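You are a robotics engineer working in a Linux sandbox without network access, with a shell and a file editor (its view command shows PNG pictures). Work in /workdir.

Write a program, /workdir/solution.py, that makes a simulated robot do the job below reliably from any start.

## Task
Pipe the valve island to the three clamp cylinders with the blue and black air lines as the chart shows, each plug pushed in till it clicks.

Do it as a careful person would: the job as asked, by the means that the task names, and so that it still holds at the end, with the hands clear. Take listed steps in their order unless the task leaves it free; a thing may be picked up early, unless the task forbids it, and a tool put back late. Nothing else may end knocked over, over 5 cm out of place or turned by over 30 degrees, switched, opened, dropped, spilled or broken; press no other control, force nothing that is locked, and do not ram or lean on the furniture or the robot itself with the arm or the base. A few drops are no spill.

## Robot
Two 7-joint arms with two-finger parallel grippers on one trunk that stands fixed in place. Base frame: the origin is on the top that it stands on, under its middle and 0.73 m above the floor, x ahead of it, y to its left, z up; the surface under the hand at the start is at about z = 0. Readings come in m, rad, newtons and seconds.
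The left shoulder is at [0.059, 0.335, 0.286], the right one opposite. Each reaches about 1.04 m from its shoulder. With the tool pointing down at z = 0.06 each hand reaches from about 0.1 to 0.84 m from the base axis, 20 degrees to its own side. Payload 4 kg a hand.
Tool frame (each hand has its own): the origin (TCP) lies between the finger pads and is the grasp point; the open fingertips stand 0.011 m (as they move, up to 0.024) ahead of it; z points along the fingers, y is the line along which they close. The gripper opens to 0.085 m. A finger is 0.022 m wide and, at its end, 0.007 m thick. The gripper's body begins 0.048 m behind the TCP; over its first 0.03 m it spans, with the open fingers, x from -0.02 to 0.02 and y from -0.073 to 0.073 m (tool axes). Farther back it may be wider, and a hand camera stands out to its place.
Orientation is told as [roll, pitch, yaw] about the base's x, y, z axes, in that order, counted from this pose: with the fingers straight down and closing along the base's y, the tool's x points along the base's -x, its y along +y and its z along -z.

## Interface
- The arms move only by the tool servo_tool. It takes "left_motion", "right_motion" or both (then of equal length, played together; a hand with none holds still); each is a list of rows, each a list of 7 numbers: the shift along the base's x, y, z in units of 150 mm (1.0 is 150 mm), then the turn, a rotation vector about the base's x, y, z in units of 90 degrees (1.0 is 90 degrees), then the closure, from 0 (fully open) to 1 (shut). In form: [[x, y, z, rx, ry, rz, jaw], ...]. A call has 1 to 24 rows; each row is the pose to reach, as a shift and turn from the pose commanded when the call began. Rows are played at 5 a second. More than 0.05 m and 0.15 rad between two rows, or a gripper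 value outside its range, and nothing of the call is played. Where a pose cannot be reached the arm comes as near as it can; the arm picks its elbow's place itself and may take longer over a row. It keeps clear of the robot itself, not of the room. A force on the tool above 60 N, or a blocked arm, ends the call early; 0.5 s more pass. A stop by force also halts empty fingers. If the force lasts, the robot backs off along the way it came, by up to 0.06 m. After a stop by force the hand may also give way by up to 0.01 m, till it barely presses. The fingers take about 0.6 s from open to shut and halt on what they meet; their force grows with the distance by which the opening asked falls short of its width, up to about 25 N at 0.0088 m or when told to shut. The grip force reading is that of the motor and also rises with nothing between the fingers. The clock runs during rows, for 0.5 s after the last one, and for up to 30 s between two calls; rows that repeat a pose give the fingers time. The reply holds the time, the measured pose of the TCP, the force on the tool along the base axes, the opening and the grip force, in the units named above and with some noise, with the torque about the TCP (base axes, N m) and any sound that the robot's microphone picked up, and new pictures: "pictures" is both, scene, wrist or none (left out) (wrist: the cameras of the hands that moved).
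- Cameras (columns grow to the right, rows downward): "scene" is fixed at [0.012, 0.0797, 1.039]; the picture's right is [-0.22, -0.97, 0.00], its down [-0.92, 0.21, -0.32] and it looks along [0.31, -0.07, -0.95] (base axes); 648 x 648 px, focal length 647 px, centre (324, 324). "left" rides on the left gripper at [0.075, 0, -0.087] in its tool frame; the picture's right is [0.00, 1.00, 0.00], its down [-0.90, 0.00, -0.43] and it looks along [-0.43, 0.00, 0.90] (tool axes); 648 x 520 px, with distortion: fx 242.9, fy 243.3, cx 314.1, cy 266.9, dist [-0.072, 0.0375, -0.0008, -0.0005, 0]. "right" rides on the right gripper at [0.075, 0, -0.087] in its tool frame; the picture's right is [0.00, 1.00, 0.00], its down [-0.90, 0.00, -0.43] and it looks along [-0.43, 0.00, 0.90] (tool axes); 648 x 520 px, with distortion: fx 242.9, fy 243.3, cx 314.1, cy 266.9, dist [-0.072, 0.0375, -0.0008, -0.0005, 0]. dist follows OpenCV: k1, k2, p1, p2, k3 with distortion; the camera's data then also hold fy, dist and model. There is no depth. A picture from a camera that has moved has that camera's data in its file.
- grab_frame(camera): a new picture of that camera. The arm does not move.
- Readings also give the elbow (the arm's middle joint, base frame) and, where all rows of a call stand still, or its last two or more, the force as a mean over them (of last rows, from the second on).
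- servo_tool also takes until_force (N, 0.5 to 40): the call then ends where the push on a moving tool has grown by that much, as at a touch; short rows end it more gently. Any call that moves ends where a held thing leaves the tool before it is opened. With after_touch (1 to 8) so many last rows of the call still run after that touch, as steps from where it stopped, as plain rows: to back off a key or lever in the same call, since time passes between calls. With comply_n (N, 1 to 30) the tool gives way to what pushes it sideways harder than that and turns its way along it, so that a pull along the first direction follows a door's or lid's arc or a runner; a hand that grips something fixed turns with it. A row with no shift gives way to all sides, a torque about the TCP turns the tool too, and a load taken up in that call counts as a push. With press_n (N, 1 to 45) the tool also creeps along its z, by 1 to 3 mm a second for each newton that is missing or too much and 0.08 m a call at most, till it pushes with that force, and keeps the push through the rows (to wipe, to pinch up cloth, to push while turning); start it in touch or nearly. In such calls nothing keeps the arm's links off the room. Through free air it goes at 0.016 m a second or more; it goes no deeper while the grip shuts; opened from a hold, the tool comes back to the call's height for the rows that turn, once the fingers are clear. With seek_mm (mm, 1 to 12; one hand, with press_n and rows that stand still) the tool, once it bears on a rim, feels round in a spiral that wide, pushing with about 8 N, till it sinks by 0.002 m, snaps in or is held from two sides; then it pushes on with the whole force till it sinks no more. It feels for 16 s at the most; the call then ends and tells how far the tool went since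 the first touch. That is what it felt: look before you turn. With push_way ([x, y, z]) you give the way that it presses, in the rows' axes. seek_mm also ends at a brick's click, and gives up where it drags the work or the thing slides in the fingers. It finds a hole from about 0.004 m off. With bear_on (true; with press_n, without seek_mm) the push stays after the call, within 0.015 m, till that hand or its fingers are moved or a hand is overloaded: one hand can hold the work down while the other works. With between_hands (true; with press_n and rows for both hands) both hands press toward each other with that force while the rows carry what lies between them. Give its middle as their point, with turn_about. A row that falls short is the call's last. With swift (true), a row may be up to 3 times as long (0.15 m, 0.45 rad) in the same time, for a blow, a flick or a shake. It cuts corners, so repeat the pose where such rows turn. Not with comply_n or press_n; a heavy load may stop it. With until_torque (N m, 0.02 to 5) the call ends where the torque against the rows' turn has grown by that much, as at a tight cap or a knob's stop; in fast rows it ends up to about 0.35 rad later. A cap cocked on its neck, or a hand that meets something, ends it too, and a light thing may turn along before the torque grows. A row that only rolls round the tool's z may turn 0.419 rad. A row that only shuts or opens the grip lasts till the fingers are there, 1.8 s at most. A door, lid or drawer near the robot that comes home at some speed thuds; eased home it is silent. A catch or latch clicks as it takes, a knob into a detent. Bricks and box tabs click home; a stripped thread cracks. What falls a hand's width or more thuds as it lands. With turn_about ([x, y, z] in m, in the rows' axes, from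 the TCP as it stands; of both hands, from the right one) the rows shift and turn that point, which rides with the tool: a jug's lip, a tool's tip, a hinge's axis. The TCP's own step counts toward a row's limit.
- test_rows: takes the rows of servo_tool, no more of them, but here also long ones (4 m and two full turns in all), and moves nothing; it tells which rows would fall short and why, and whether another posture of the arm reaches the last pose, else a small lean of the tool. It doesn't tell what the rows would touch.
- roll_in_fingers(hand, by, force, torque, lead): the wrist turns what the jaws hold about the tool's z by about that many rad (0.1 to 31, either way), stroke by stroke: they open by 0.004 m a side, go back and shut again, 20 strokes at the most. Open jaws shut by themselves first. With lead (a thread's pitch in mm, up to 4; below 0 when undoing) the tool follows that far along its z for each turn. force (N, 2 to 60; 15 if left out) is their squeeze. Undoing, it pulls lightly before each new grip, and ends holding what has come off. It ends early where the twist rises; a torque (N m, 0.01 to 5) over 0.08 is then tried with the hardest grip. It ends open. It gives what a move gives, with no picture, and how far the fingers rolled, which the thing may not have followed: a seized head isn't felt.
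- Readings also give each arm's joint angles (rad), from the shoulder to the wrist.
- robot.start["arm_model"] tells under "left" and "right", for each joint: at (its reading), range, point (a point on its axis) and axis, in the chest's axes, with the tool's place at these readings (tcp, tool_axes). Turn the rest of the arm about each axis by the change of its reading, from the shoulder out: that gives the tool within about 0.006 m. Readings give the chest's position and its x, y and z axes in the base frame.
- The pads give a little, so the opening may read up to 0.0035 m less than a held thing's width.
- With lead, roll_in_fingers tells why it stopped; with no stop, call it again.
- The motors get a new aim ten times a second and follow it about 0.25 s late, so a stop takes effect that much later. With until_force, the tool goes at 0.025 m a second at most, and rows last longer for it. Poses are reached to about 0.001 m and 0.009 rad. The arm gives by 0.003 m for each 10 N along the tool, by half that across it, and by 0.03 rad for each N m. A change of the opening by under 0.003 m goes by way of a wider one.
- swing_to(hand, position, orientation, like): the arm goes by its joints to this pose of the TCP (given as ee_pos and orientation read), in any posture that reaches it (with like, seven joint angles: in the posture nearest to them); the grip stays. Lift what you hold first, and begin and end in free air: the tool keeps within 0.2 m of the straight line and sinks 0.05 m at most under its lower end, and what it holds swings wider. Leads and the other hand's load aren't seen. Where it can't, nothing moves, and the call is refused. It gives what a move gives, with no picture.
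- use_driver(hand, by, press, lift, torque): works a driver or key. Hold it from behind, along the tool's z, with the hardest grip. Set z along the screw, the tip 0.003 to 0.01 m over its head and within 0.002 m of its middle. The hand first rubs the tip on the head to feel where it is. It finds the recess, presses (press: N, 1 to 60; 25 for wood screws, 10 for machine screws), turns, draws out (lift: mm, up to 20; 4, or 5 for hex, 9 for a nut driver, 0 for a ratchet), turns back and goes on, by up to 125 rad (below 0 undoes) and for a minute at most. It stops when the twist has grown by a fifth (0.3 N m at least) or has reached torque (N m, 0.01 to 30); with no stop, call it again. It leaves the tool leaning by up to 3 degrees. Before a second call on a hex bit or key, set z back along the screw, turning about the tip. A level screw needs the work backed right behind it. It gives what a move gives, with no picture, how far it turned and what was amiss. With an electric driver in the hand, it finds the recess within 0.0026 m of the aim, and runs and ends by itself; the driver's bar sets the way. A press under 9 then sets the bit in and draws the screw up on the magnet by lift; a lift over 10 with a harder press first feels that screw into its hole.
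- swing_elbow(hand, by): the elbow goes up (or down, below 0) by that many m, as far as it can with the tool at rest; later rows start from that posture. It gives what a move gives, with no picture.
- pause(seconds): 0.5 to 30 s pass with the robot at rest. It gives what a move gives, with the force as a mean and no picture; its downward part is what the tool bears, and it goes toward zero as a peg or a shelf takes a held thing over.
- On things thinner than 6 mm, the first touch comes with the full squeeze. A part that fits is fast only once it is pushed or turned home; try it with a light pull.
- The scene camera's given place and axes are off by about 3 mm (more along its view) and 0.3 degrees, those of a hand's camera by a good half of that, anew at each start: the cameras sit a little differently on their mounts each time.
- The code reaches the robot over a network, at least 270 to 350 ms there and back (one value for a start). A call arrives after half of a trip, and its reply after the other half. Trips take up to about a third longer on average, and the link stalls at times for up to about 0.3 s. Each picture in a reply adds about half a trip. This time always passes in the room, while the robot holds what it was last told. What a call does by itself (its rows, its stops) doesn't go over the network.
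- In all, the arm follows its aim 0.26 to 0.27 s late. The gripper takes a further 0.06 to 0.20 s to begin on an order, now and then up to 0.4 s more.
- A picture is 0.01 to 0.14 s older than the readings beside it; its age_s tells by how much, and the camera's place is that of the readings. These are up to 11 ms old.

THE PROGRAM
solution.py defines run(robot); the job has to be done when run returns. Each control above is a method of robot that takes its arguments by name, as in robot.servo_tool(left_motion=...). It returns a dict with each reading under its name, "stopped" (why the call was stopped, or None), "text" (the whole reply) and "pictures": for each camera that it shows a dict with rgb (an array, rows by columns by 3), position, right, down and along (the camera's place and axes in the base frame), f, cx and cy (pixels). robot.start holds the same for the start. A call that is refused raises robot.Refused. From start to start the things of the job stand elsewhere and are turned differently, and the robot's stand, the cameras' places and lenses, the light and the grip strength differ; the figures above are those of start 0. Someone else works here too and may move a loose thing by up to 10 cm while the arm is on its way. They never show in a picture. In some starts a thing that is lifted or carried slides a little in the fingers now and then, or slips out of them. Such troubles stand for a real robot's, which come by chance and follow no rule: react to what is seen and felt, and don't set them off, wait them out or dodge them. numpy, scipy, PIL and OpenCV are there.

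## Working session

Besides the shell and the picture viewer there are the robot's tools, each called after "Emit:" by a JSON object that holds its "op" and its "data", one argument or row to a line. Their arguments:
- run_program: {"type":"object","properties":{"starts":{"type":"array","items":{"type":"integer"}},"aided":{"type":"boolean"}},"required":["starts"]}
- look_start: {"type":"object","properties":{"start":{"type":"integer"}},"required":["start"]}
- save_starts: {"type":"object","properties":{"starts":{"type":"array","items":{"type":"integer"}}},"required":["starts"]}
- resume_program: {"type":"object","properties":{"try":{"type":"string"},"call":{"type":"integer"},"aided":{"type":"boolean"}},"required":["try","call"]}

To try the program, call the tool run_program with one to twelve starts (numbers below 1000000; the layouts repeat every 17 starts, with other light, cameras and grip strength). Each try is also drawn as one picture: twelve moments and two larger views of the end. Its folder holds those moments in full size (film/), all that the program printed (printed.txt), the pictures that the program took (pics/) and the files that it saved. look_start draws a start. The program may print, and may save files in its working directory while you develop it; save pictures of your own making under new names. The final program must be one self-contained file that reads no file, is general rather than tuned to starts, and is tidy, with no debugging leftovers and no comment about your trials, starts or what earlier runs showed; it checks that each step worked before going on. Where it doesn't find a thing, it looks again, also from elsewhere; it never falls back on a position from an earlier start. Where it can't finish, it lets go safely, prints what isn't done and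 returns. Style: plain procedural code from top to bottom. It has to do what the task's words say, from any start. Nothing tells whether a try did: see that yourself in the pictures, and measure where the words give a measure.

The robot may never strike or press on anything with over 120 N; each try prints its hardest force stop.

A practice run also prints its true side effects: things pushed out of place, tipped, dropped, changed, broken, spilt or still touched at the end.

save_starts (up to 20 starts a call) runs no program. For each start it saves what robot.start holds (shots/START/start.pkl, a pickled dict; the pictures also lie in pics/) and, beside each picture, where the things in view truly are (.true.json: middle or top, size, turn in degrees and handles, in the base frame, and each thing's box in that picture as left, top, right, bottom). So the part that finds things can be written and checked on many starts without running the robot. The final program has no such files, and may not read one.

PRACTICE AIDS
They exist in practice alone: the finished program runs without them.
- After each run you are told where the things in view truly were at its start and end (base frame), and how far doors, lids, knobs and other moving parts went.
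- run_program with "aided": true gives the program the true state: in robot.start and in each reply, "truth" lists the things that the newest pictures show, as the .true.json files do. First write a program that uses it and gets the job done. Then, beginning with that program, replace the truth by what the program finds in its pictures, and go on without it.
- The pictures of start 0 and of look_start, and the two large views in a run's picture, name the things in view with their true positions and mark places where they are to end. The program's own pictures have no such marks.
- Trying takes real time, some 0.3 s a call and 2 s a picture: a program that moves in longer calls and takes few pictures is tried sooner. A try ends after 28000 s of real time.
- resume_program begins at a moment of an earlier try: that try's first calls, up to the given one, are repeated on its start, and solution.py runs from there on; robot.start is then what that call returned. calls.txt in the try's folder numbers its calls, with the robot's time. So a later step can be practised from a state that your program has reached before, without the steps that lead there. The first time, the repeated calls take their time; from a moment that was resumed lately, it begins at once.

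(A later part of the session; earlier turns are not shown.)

Emit:
{"op": "run_program", "data": {
  "starts": [1700,3403,5105,6806,8509,10210,11911,13612,15313,17015,18702,20401]
}}

```text
start 1700: the program ran to its end; ended at 517 s after 222 calls; force stops 0; side effects: none; picture: runs/030_start1700/film.png
truly, at the start (base frame, m): blue air line middle [0.194, -0.091, 0.003]; blue air plug middle [0.232, 0.176, 0.007], turned -8.0 degrees; blue air plug middle [0.155, -0.358, 0.007], turned 172.0 degrees; black air line middle [0.389, 0.07, 0.003]; black air plug middle [0.321, 0.33, 0.007], turned 12.0 degrees; black air plug middle [0.438, -0.193, 0.007], turned -180.0 degrees; black air line middle [0.278, -0.044, 0.003]; black air plug middle [0.293, 0.226, 0.007], turned 2.0 degrees; black air plug middle [0.267, -0.313, 0.007], turned 177.0 degrees; blue air line middle [0.384, 0.067, 0.003]; blue air plug middle [0.392, 0.33, 0.007], turned 16.0 degrees; blue air plug middle [0.326, -0.194, 0.007], turned 164.0 degrees; black air line middle [0.303, 0.013, 0.003]; black air plug middle [0.229, 0.272, 0.007], turned 11.0 degrees; black air plug middle [0.369, -0.248, 0.007], turned -164.0 degrees; blue air line middle [0.403, -0.074, 0.004]
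truly, at the end (base frame, m): blue air line middle [0.346, -0.092, 0.019]; blue air plug middle [0.47, 0.057, 0.042], turned -90.0 degrees; blue air plug middle [0.47, -0.242, 0.042], turned -92.0 degrees; black air line middle [0.363, 0.056, 0.016]; black air plug middle [0.47, 0.205, 0.042], turned -90.0 degrees; black air plug middle [0.47, -0.103, 0.042], turned -90.0 degrees; black air line middle [0.366, -0.089, 0.023]; black air plug middle [0.47, 0.094, 0.042], turned -90.0 degrees; black air plug middle [0.47, -0.28, 0.042], turned -90.0 degrees; blue air line middle [0.354, 0.016, 0.015]; blue air plug middle [0.47, 0.168, 0.042], turned -90.0 degrees; blue air plug middle [0.47, -0.154, 0.042], turned -90.0 degrees; black air line middle [0.338, -0.091, 0.018]; black air plug middle [0.47, 0.02, 0.042], turned -91.0 degrees; black air plug middle [0.47, -0.192, 0.042], turned -90.0 degrees; blue air line middle [0.375, 0.031, 0.02]
All six lines are piped as the chart shows, and each plug has clicked.

start 3403: the program ran to its end; ended at 593 s after 240 calls; force stops 0; side effects: none; picture: runs/030_start3403/film.png
truly, at the start (base frame, m): blue air line middle [0.203, -0.008, 0.003]; blue air plug middle [0.2, 0.258, 0.007], turned -10.0 degrees; blue air plug middle [0.216, -0.276, 0.007], turned -179.0 degrees; black air line middle [0.246, 0.11, 0.003]; black air plug middle [0.219, 0.376, 0.007], turned 1.0 degrees; black air plug middle [0.276, -0.157, 0.007], turned -176.0 degrees; black air line middle [0.203, 0.095, 0.004]; black air plug middle [0.276, 0.355, 0.007], turned -13.0 degrees; black air plug middle [0.14, -0.167, 0.007], turned 165.0 degrees; blue air line middle [0.317, 0.02, 0.003]; blue air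 plug middle [0.302, 0.29, 0.007], turned 3.0 degrees; blue air plug middle [0.332, -0.249, 0.007], turned -177.0 degrees; black air line middle [0.46, 0.083, 0.003]; black air plug middle [0.464, 0.353, 0.007], turned -1.0 degrees; black air plug middle [0.454, -0.187, 0.007], turned 179.0 degrees; blue air line middle [0.417, 0.016, 0.003]
truly, at the end (base frame, m): blue air line middle [0.346, -0.042, 0.019]; blue air plug middle [0.47, 0.107, 0.042], turned -90.0 degrees; blue air plug middle [0.47, -0.192, 0.042], turned -91.0 degrees; black air line middle [0.338, -0.028, 0.015]; black air plug middle [0.47, 0.07, 0.042], turned -90.0 degrees; black air plug middle [0.47, -0.141, 0.042], turned -90.0 degrees; black air line middle [0.366, -0.04, 0.022]; black air plug middle [0.47, 0.144, 0.042], turned -90.0 degrees; black air plug middle [0.47, -0.23, 0.042], turned -90.0 degrees; blue air line middle [0.352, 0.063, 0.019]; blue air plug middle [0.47, 0.218, 0.042], turned -90.0 degrees; blue air plug middle [0.47, -0.104, 0.042], turned -90.0 degrees; black air line middle [0.35, 0.104, 0.015]; black air plug middle [0.47, 0.255, 0.042], turned -90.0 degrees; black air plug middle [0.47, -0.053, 0.042], turned -90.0 degrees; blue air line middle [0.359, 0.114, 0.017]
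All six lines are piped as the chart shows, and each plug has clicked.

start 5105: the program ran to its end; ended at 576 s after 238 calls; force stops 0; side effects: none; picture: runs/030_start5105/film.png
truly, at the start (base frame, m): blue air line middle [0.248, -0.125, 0.003]; blue air plug middle [0.251, 0.145, 0.007], turned -1.0 degrees; blue air plug middle [0.244, -0.395, 0.007], turned 179.0 degrees; black air line middle [0.202, 0.068, 0.003]; black air plug middle [0.251, 0.333, 0.007], turned -10.0 degrees; black air plug middle [0.154, -0.198, 0.007], turned 170.0 degrees; black air line middle [0.29, -0.035, 0.003]; black air plug middle [0.31, 0.234, 0.007], turned -8.0 degrees; black air plug middle [0.276, -0.305, 0.007], turned 176.0 degrees; blue air line middle [0.315, 0.044, 0.003]; blue air plug middle [0.301, 0.313, 0.007], turned 2.0 degrees; blue air plug middle [0.324, -0.226, 0.007], turned -177.0 degrees; black air line middle [0.442, -0.147, 0.003]; black air plug middle [0.441, 0.11, 0.007], turned 21.0 degrees; black air plug middle [0.447, -0.408, 0.007], turned -166.0 degrees; blue air line middle [0.417, 0.019, 0.003]
truly, at the end (base frame, m): blue air line middle [0.352, 0.006, 0.02]; blue air plug middle [0.47, 0.168, 0.042], turned -90.0 degrees; blue air plug middle [0.47, -0.155, 0.042], turned -90.0 degrees; black air line middle [0.349, 0.048, 0.019]; black air plug middle [0.47, 0.205, 0.042], turned -91.0 degrees; black air plug middle [0.47, -0.104, 0.042], turned -90.0 degrees; black air line middle [0.365, -0.087, 0.019]; black air plug middle [0.47, 0.094, 0.042], turned -90.0 degrees; black air plug middle [0.47, -0.279, 0.042], turned -90.0 degrees; blue air line middle [0.35, -0.081, 0.017]; blue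 air plug middle [0.47, 0.057, 0.042], turned -90.0 degrees; blue air plug middle [0.47, -0.242, 0.042], turned -90.0 degrees; black air line middle [0.353, -0.123, 0.021]; black air plug middle [0.47, 0.02, 0.042], turned -90.0 degrees; black air plug middle [0.47, -0.192, 0.042], turned -90.0 degrees; blue air line middle [0.353, -0.013, 0.016]
All six lines are piped as the chart shows, and each plug has clicked.

start 6806: the program ran to its end; ended at 703 s after 286 calls; force stops 0; side effects: none; picture: runs/030_start6806/film.png
truly, at the start (base frame, m): blue air line middle [0.194, 0.105, 0.003]; blue air plug middle [0.211, 0.374, 0.007], turned -4.0 degrees; blue air plug middle [0.178, -0.165, 0.007], turned 176.0 degrees; black air line middle [0.246, 0.143, 0.003]; black air plug middle [0.273, 0.412, 0.007], turned -6.0 degrees; black air plug middle [0.22, -0.125, 0.007], turned 174.0 degrees; black air line middle [0.144, 0.075, 0.003]; black air plug middle [0.158, 0.344, 0.007], turned -3.0 degrees; black air plug middle [0.131, -0.195, 0.007], turned 177.0 degrees; blue air line middle [0.305, 0.058, 0.003]; blue air plug middle [0.305, 0.328, 0.007], turned 0.0 degrees; blue air plug middle [0.306, -0.212, 0.007], turned -180.0 degrees; black air line middle [0.399, -0.036, 0.003]; black air plug middle [0.391, 0.234, 0.007], turned 2.0 degrees; black air plug middle [0.406, -0.306, 0.007], turned -178.0 degrees; blue air line middle [0.343, -0.013, 0.003]
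truly, at the end (base frame, m): blue air line middle [0.298, -0.044, 0.017]; blue air plug middle [0.42, 0.107, 0.042], turned -90.0 degrees; blue air plug middle [0.42, -0.193, 0.042], turned -90.0 degrees; black air line middle [0.3, 0.101, 0.018]; black air plug middle [0.42, 0.255, 0.042], turned -90.0 degrees; black air plug middle [0.42, -0.053, 0.042], turned -90.0 degrees; black air line middle [0.315, -0.045, 0.024]; black air plug middle [0.42, 0.144, 0.042], turned -89.0 degrees; black air plug middle [0.42, -0.23, 0.042], turned -90.0 degrees; blue air line middle [0.303, 0.058, 0.016]; blue air plug middle [0.42, 0.218, 0.042], turned -90.0 degrees; blue air plug middle [0.42, -0.104, 0.042], turned -90.0 degrees; black air line middle [0.323, -0.047, 0.021]; black air plug middle [0.42, 0.07, 0.042], turned -90.0 degrees; black air plug middle [0.42, -0.142, 0.042], turned -90.0 degrees; blue air line middle [0.312, 0.04, 0.014]
All six lines are piped as the chart shows, and each plug has clicked.

start 8509: the program ran to its end; ended at 629 s after 258 calls; force stops 0; side effects: none; picture: runs/030_start8509/film.png
truly, at the start (base frame, m): blue air line middle [0.188, -0.086, 0.003]; blue air plug middle [0.201, 0.184, 0.007], turned -3.0 degrees; blue air plug middle [0.174, -0.355, 0.007], turned 177.0 degrees; black air line middle [0.326, -0.145, 0.003]; black air plug middle [0.243, 0.112, 0.007], turned 19.0 degrees; black air plug middle [0.394, -0.406, 0.007], turned -167.0 degrees; black air line middle [0.253, -0.021, 0.003]; black air plug middle [0.303, 0.245, 0.007], turned -10.0 degrees; black air plug middle [0.203, -0.286, 0.007], turned 169.0 degrees; blue air line middle [0.372, 0.079, 0.003]; blue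 air plug middle [0.388, 0.348, 0.007], turned -4.0 degrees; blue air plug middle [0.39, -0.188, 0.007], turned -165.0 degrees; black air line middle [0.401, -0.102, 0.003]; black air plug middle [0.391, 0.163, 0.007], turned 5.0 degrees; black air plug middle [0.434, -0.364, 0.007], turned -179.0 degrees; blue air line middle [0.414, -0.027, 0.003]
truly, at the end (base frame, m): blue air line middle [0.35, 0.007, 0.021]; blue air plug middle [0.47, 0.168, 0.042], turned -90.0 degrees; blue air plug middle [0.47, -0.154, 0.042], turned -89.0 degrees; black air line middle [0.352, -0.103, 0.017]; black air plug middle [0.47, 0.02, 0.042], turned -90.0 degrees; black air plug middle [0.47, -0.191, 0.042], turned -90.0 degrees; black air line middle [0.348, 0.059, 0.019]; black air plug middle [0.47, 0.205, 0.042], turned -90.0 degrees; black air plug middle [0.47, -0.104, 0.042], turned -90.0 degrees; blue air line middle [0.34, 0.048, 0.015]; blue air plug middle [0.47, 0.131, 0.042], turned -90.0 degrees; blue air plug middle [0.47, -0.066, 0.042], turned -90.0 degrees; black air line middle [0.366, -0.091, 0.021]; black air plug middle [0.47, 0.094, 0.042], turned -90.0 degrees; black air plug middle [0.47, -0.279, 0.042], turned -91.0 degrees; blue air line middle [0.357, -0.099, 0.018]
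All six lines are piped as the chart shows, and each plug has clicked.

start 10210: the program ran to its end; ended at 555 s after 236 calls; force stops 0; side effects: none; picture: runs/030_start10210/film.png
truly, at the start (base frame, m): blue air line middle [0.182, -0.017, 0.003]; blue air plug middle [0.15, 0.251, 0.007], turned 7.0 degrees; blue air plug middle [0.214, -0.285, 0.007], turned -172.0 degrees; black air line middle [0.341, 0.071, 0.003]; black air plug middle [0.346, 0.336, 0.007], turned 2.0 degrees; black air plug middle [0.318, -0.189, 0.007], turned -171.0 degrees; black air line middle [0.356, -0.164, 0.003]; black air plug middle [0.315, 0.103, 0.007], turned 9.0 degrees; black air plug middle [0.396, -0.431, 0.007], turned -172.0 degrees; blue air line middle [0.402, 0.0, 0.003]; blue air plug middle [0.451, 0.264, 0.007], turned -9.0 degrees; blue air plug middle [0.35, -0.264, 0.007], turned 168.0 degrees; black air line middle [0.261, 0.054, 0.003]; black air plug middle [0.311, 0.319, 0.007], turned -12.0 degrees; black air plug middle [0.238, -0.213, 0.007], turned -179.0 degrees; blue air line middle [0.412, 0.093, 0.003]
truly, at the end (base frame, m): blue air line middle [0.347, -0.09, 0.019]; blue air plug middle [0.47, 0.057, 0.042], turned -90.0 degrees; blue air plug middle [0.47, -0.243, 0.042], turned -90.0 degrees; black air line middle [0.339, -0.075, 0.016]; black air plug middle [0.47, 0.02, 0.042], turned -90.0 degrees; black air plug middle [0.47, -0.192, 0.042], turned -90.0 degrees; black air line middle [0.361, 0.031, 0.014]; black air plug middle [0.47, 0.205, 0.042], turned -90.0 degrees; black air plug middle [0.47, -0.104, 0.042], turned -90.0 degrees; blue air line middle [0.361, 0.02, 0.015]; blue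 air plug middle [0.47, 0.168, 0.042], turned -90.0 degrees; blue air plug middle [0.47, -0.154, 0.042], turned -90.0 degrees; black air line middle [0.367, -0.092, 0.022]; black air plug middle [0.47, 0.094, 0.042], turned -90.0 degrees; black air plug middle [0.47, -0.28, 0.042], turned -90.0 degrees; blue air line middle [0.367, -0.007, 0.017]
All six lines are piped as the chart shows, and each plug has clicked.

start 11911: the program ran to its end; ended at 623 s after 237 calls; force stops 0; side effects: none; picture: runs/030_start11911/film.png
truly, at the start (base frame, m): blue air line middle [0.137, -0.07, 0.005]; blue air plug middle [0.136, 0.181, 0.007], turned -27.0 degrees; blue air plug middle [0.169, -0.328, 0.007], turned 178.0 degrees; black air line middle [0.217, 0.117, 0.005]; black air plug middle [0.187, 0.344, 0.007], turned 48.0 degrees; black air plug middle [0.158, -0.13, 0.007], turned -169.0 degrees; black air line middle [0.206, 0.005, 0.003]; black air plug middle [0.158, 0.27, 0.007], turned 11.0 degrees; black air plug middle [0.249, -0.261, 0.007], turned -171.0 degrees; blue air line middle [0.295, 0.083, 0.003]; blue air plug middle [0.305, 0.352, 0.007], turned -2.0 degrees; blue air plug middle [0.285, -0.187, 0.007], turned 178.0 degrees; black air line middle [0.319, -0.033, 0.003]; black air plug middle [0.329, 0.235, 0.007], turned -2.0 degrees; black air plug middle [0.308, -0.299, 0.007], turned 169.0 degrees; blue air line middle [0.349, 0.021, 0.003]
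truly, at the end (base frame, m): blue air line middle [0.302, -0.048, 0.019]; blue air plug middle [0.42, 0.107, 0.042], turned -90.0 degrees; blue air plug middle [0.42, -0.193, 0.042], turned -90.0 degrees; black air line middle [0.319, -0.028, 0.024]; black air plug middle [0.42, 0.144, 0.042], turned -92.0 degrees; black air plug middle [0.42, -0.229, 0.042], turned -90.0 degrees; black air line middle [0.31, 0.073, 0.018]; black air plug middle [0.42, 0.255, 0.042], turned -89.0 degrees; black air plug middle [0.42, -0.054, 0.042], turned -90.0 degrees; blue air line middle [0.303, 0.051, 0.015]; blue air plug middle [0.42, 0.218, 0.042], turned -89.0 degrees; blue air plug middle [0.42, -0.104, 0.042], turned -90.0 degrees; black air line middle [0.289, -0.023, 0.014]; black air plug middle [0.42, 0.07, 0.042], turned -90.0 degrees; black air plug middle [0.42, -0.141, 0.042], turned -90.0 degrees; blue air line middle [0.309, 0.05, 0.019]
All six lines are piped as the chart shows, and each plug has clicked.

start 13612: the program ran to its end; ended at 684 s after 260 calls; force stops 0; side effects: none; picture: runs/030_start13612/film.png
truly, at the start (base frame, m): blue air line middle [0.171, -0.062, 0.003]; blue air plug middle [0.146, 0.206, 0.007], turned 5.0 degrees; blue air plug middle [0.196, -0.331, 0.007], turned -175.0 degrees; black air line middle [0.305, -0.002, 0.003]; black air plug middle [0.343, 0.261, 0.007], turned -9.0 degrees; black air plug middle [0.272, -0.262, 0.007], turned -173.0 degrees; black air line middle [0.301, -0.189, 0.003]; black air plug middle [0.294, 0.074, 0.007], turned -15.0 degrees; black air plug middle [0.33, -0.457, 0.007], turned -177.0 degrees; blue air line middle [0.358, -0.069, 0.003];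 blue air plug middle [0.375, 0.2, 0.007], turned -4.0 degrees; blue air plug middle [0.341, -0.339, 0.007], turned 176.0 degrees; black air line middle [0.415, -0.167, 0.003]; black air plug middle [0.455, 0.099, 0.007], turned -9.0 degrees; black air plug middle [0.375, -0.433, 0.007], turned 172.0 degrees; blue air line middle [0.405, 0.006, 0.003]
truly, at the end (base frame, m): blue air line middle [0.351, -0.042, 0.019]; blue air plug middle [0.47, 0.118, 0.042], turned -90.0 degrees; blue air plug middle [0.47, -0.204, 0.042], turned -90.0 degrees; black air line middle [0.35, -0.002, 0.017]; black air plug middle [0.47, 0.155, 0.042], turned -90.0 degrees; black air plug middle [0.47, -0.154, 0.042], turned -90.0 degrees; black air line middle [0.366, -0.141, 0.021]; black air plug middle [0.47, 0.044, 0.042], turned -90.0 degrees; black air plug middle [0.47, -0.329, 0.042], turned -90.0 degrees; blue air line middle [0.353, -0.061, 0.014]; blue air plug middle [0.47, 0.081, 0.042], turned -90.0 degrees; blue air plug middle [0.47, -0.117, 0.042], turned -90.0 degrees; black air line middle [0.342, -0.11, 0.015]; black air plug middle [0.47, -0.03, 0.042], turned -90.0 degrees; black air plug middle [0.47, -0.241, 0.042], turned -90.0 degrees; blue air line middle [0.349, -0.139, 0.017]
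All six lines are piped as the chart shows, and each plug has clicked.

start 15313: the program ran to its end; ended at 738 s after 307 calls; force stops 0; side effects: none; picture: runs/030_start15313/film.png
truly, at the start (base frame, m): blue air line middle [0.169, 0.004, 0.003]; blue air plug middle [0.148, 0.273, 0.007], turned 4.0 degrees; blue air plug middle [0.189, -0.266, 0.007], turned -176.0 degrees; black air line middle [0.267, -0.024, 0.003]; black air plug middle [0.264, 0.246, 0.007], turned 1.0 degrees; black air plug middle [0.27, -0.294, 0.007], turned -179.0 degrees; black air line middle [0.31, -0.113, 0.003]; black air plug middle [0.328, 0.156, 0.007], turned -13.0 degrees; black air plug middle [0.312, -0.383, 0.007], turned 180.0 degrees; blue air line middle [0.351, 0.029, 0.003]; blue air plug middle [0.357, 0.299, 0.007], turned 0.0 degrees; blue air plug middle [0.334, -0.24, 0.007], turned 176.0 degrees; black air line middle [0.335, -0.043, 0.003]; black air plug middle [0.302, 0.223, 0.007], turned 7.0 degrees; black air plug middle [0.376, -0.307, 0.007], turned -177.0 degrees; blue air line middle [0.453, 0.036, 0.003]
truly, at the end (base frame, m): blue air line middle [0.352, 0.004, 0.023]; blue air plug middle [0.47, 0.168, 0.042], turned -90.0 degrees; blue air plug middle [0.47, -0.154, 0.042], turned -90.0 degrees; black air line middle [0.363, -0.092, 0.025]; black air plug middle [0.47, 0.094, 0.042], turned -90.0 degrees; black air plug middle [0.47, -0.279, 0.042], turned -91.0 degrees; black air line middle [0.349, 0.046, 0.017]; black air plug middle [0.47, 0.205, 0.042], turned -90.0 degrees; black air plug middle [0.47, -0.103, 0.042], turned -90.0 degrees; blue air line middle [0.345, 0.035, 0.017]; blue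 air plug middle [0.47, 0.131, 0.042], turned -91.0 degrees; blue air plug middle [0.47, -0.067, 0.042], turned -89.0 degrees; black air line middle [0.34, -0.067, 0.019]; black air plug middle [0.47, 0.02, 0.042], turned -90.0 degrees; black air plug middle [0.47, -0.191, 0.042], turned -90.0 degrees; blue air line middle [0.349, -0.096, 0.016]
All six lines are piped as the chart shows, and each plug has clicked.

start 17015: the program ran to its end; ended at 613 s after 255 calls; force stops 0; side effects: none; picture: runs/030_start17015/film.png
truly, at the start (base frame, m): blue air line middle [0.197, 0.035, 0.003]; blue air plug middle [0.218, 0.305, 0.007], turned -4.0 degrees; blue air plug middle [0.175, -0.234, 0.007], turned 176.0 degrees; black air line middle [0.281, 0.029, 0.003]; black air plug middle [0.286, 0.299, 0.007], turned -1.0 degrees; black air plug middle [0.277, -0.241, 0.007], turned 179.0 degrees; black air line middle [0.326, -0.026, 0.003]; black air plug middle [0.312, 0.244, 0.007], turned 4.0 degrees; black air plug middle [0.347, -0.296, 0.007], turned -177.0 degrees; blue air line middle [0.348, 0.051, 0.003]; blue air plug middle [0.33, 0.321, 0.007], turned 3.0 degrees; blue air plug middle [0.358, -0.219, 0.007], turned -177.0 degrees; black air line middle [0.422, -0.045, 0.003]; black air plug middle [0.389, 0.216, 0.007], turned 19.0 degrees; black air plug middle [0.444, -0.31, 0.007], turned -172.0 degrees; blue air line middle [0.416, 0.012, 0.006]
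truly, at the end (base frame, m): blue air line middle [0.347, -0.039, 0.021]; blue air plug middle [0.47, 0.107, 0.042], turned -89.0 degrees; blue air plug middle [0.47, -0.192, 0.042], turned -90.0 degrees; black air line middle [0.35, 0.099, 0.019]; black air plug middle [0.47, 0.255, 0.042], turned -90.0 degrees; black air plug middle [0.47, -0.053, 0.042], turned -91.0 degrees; black air line middle [0.365, -0.043, 0.026]; black air plug middle [0.47, 0.144, 0.042], turned -90.0 degrees; black air plug middle [0.47, -0.229, 0.042], turned -90.0 degrees; blue air line middle [0.354, 0.045, 0.02]; blue air plug middle [0.47, 0.218, 0.042], turned -90.0 degrees; blue air plug middle [0.47, -0.104, 0.042], turned -90.0 degrees; black air line middle [0.378, -0.017, 0.018]; black air plug middle [0.47, 0.07, 0.042], turned -90.0 degrees; black air plug middle [0.47, -0.141, 0.042], turned -90.0 degrees; blue air line middle [0.361, 0.034, 0.021]
All six lines are piped as the chart shows, and each plug has clicked.

start 18702: the program ran to its end; ended at 593 s after 252 calls; force stops 0; side effects: none; picture: runs/030_start18702/film.png
truly, at the start (base frame, m): blue air line middle [0.192, -0.099, 0.003]; blue air plug middle [0.206, 0.17, 0.007], turned -3.0 degrees; blue air plug middle [0.177, -0.369, 0.007], turned 177.0 degrees; black air line middle [0.275, 0.034, 0.003]; black air plug middle [0.284, 0.304, 0.007], turned -2.0 degrees; black air plug middle [0.268, -0.236, 0.007], turned 178.0 degrees; black air line middle [0.308, -0.158, 0.003]; black air plug middle [0.318, 0.111, 0.007], turned -2.0 degrees; black air plug middle [0.298, -0.428, 0.007], turned 178.0 degrees; blue air line middle [0.443, 0.021, 0.003]; blue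 air plug middle [0.44, 0.291, 0.007], turned 1.0 degrees; blue air plug middle [0.445, -0.249, 0.007], turned -179.0 degrees; black air line middle [0.386, -0.147, 0.003]; black air plug middle [0.385, 0.122, 0.007], turned -8.0 degrees; black air plug middle [0.407, -0.416, 0.007], turned -175.0 degrees; blue air line middle [0.354, -0.023, 0.003]
truly, at the end (base frame, m): blue air line middle [0.346, -0.144, 0.022]; blue air plug middle [0.47, 0.007, 0.042], turned -90.0 degrees; blue air plug middle [0.47, -0.292, 0.042], turned -91.0 degrees; black air line middle [0.364, -0.14, 0.026]; black air plug middle [0.47, 0.044, 0.042], turned -90.0 degrees; black air plug middle [0.47, -0.329, 0.042], turned -90.0 degrees; black air line middle [0.351, -0.008, 0.017]; black air plug middle [0.47, 0.155, 0.042], turned -90.0 degrees; black air plug middle [0.47, -0.153, 0.042], turned -90.0 degrees; blue air line middle [0.351, -0.012, 0.023]; blue air plug middle [0.469, 0.081, 0.042], turned -90.0 degrees; blue air plug middle [0.47, -0.117, 0.042], turned -89.0 degrees; black air line middle [0.344, -0.119, 0.016]; black air plug middle [0.47, -0.03, 0.042], turned -90.0 degrees; black air plug middle [0.47, -0.241, 0.042], turned -90.0 degrees; blue air line middle [0.355, -0.041, 0.014]
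All six lines are piped as the chart shows, and each plug has clicked.

start 20401: the program ran to its end; ended at 539 s after 222 calls; force stops 0; side effects: none; picture: runs/030_start20401/film.png
truly, at the start (base frame, m): blue air line middle [0.263, 0.043, 0.003]; blue air plug middle [0.218, 0.292, 0.007], turned 32.0 degrees; blue air plug middle [0.239, -0.216, 0.007], turned -170.0 degrees; black air line middle [0.33, 0.086, 0.003]; black air plug middle [0.334, 0.356, 0.007], turned 0.0 degrees; black air plug middle [0.327, -0.184, 0.007], turned 179.0 degrees; black air line middle [0.248, -0.064, 0.003]; black air plug middle [0.194, 0.199, 0.007], turned 8.0 degrees; black air plug middle [0.301, -0.328, 0.007], turned -169.0 degrees; blue air line middle [0.387, 0.039, 0.004]; blue air plug middle [0.286, 0.284, 0.007], turned 42.0 degrees; blue air plug middle [0.47, -0.216, 0.007], turned -154.0 degrees; black air line middle [0.364, -0.082, 0.003]; black air plug middle [0.371, 0.188, 0.007], turned -1.0 degrees; black air plug middle [0.368, -0.352, 0.007], turned -179.0 degrees; blue air line middle [0.437, -0.028, 0.003]
truly, at the end (base frame, m): blue air line middle [0.349, -0.081, 0.02]; blue air plug middle [0.47, 0.057, 0.042], turned -90.0 degrees; blue air plug middle [0.469, -0.242, 0.042], turned -91.0 degrees; black air line middle [0.367, -0.093, 0.019]; black air plug middle [0.47, 0.094, 0.042], turned -90.0 degrees; black air plug middle [0.47, -0.28, 0.042], turned -90.0 degrees; black air line middle [0.337, -0.09, 0.018]; black air plug middle [0.47, 0.02, 0.042], turned -89.0 degrees; black air plug middle [0.47, -0.191, 0.042], turned -90.0 degrees; blue air line middle [0.359, 0.01, 0.015]; blue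 air plug middle [0.47, 0.168, 0.042], turned -90.0 degrees; blue air plug middle [0.47, -0.154, 0.042], turned 90.0 degrees; black air line middle [0.353, 0.058, 0.017]; black air plug middle [0.47, 0.205, 0.042], turned -90.0 degrees; black air plug middle [0.47, -0.104, 0.042], turned -90.0 degrees; blue air line middle [0.366, -0.015, 0.019]
All six lines are piped as the chart shows, and each plug has clicked.
```

```bash
cd /workdir; cmp solution.py dev/final_v1.py && echo same; python3 - <<'E'
import cv2,glob,numpy as np
ims=[]
for d in sorted(glob.glob('runs/030_*'),key=lambda d:int(d.split('start')[1])):
    im=cv2.imread(sorted(glob.glob(d+'/pics/*_right.png'))[-1])[::-1,::-1][195:335,25:375]
    im=cv2.resize(im,None,fx=1.6,fy=1.6,interpolation=cv2.INTER_CUBIC); im=(im*(150/im.mean())).clip(0,255).astype(np.uint8)
    cv2.putText(im,d.split('start')[1],(470,215),0,0.7,(0,0,255),2); ims.append(im)
cv2.imwrite('v/a.png',np.vstack([np.hstack(ims[k:k+3]) for k in range(0,12,3)]))
E
ls runs/030_start15313; cat runs/030_*/calls.txt | awk '{$1=$2=$3="";print}' | sort | uniq -c
```

```text
same
calls.txt
film
film.png
pics
printed.txt
solution.py
   2248    servo_tool
    765    swing_to
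```

View /workdir/v/a.png

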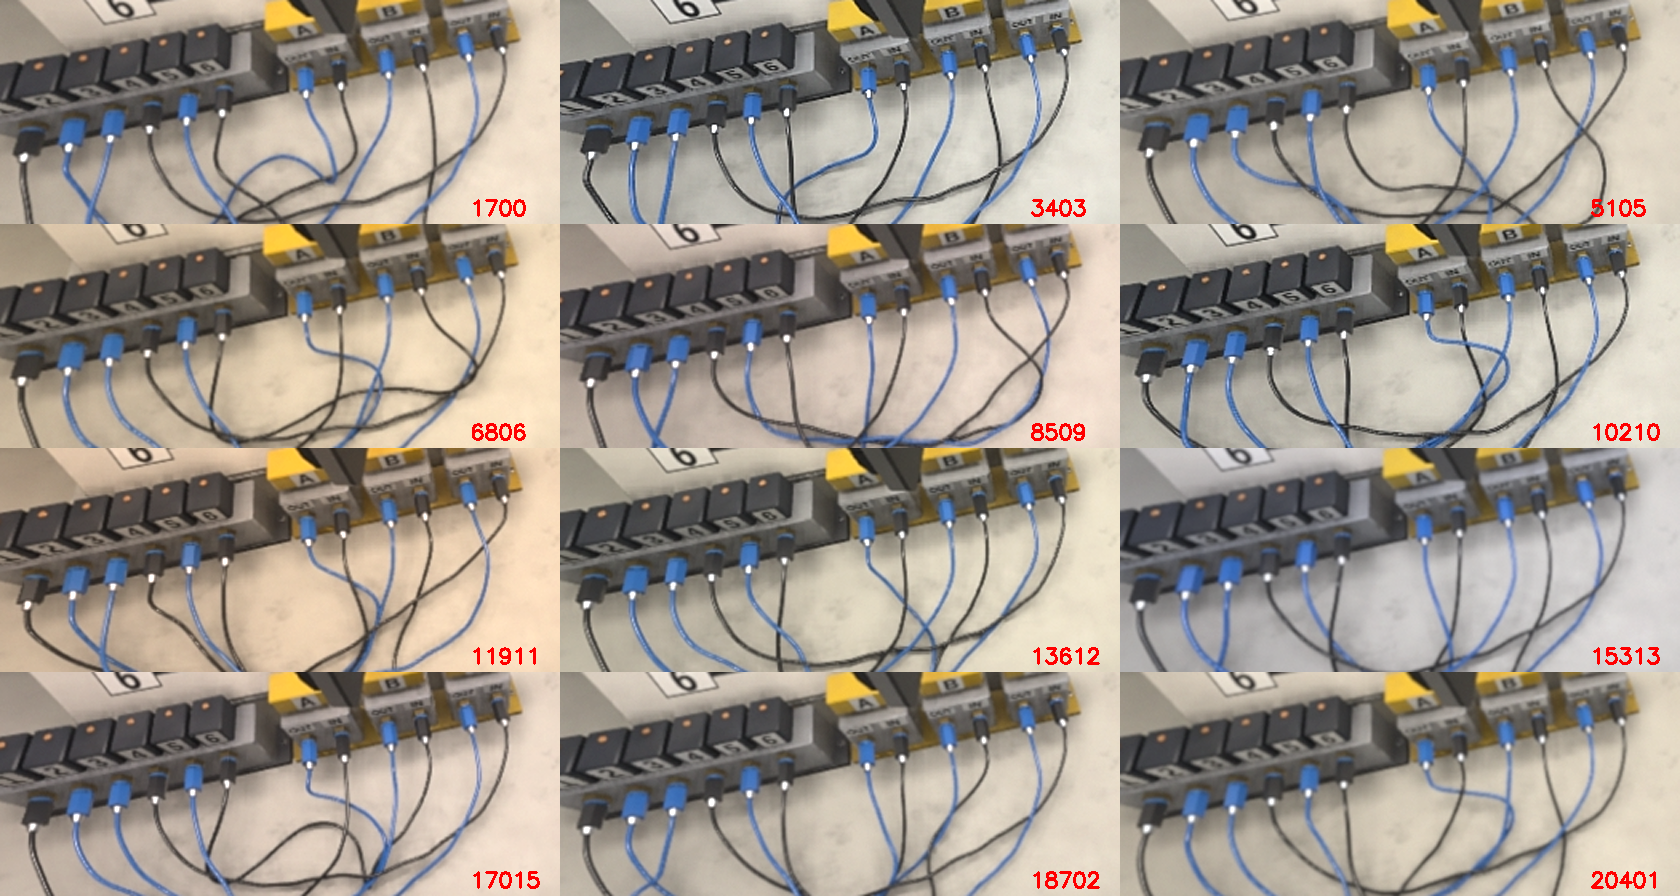

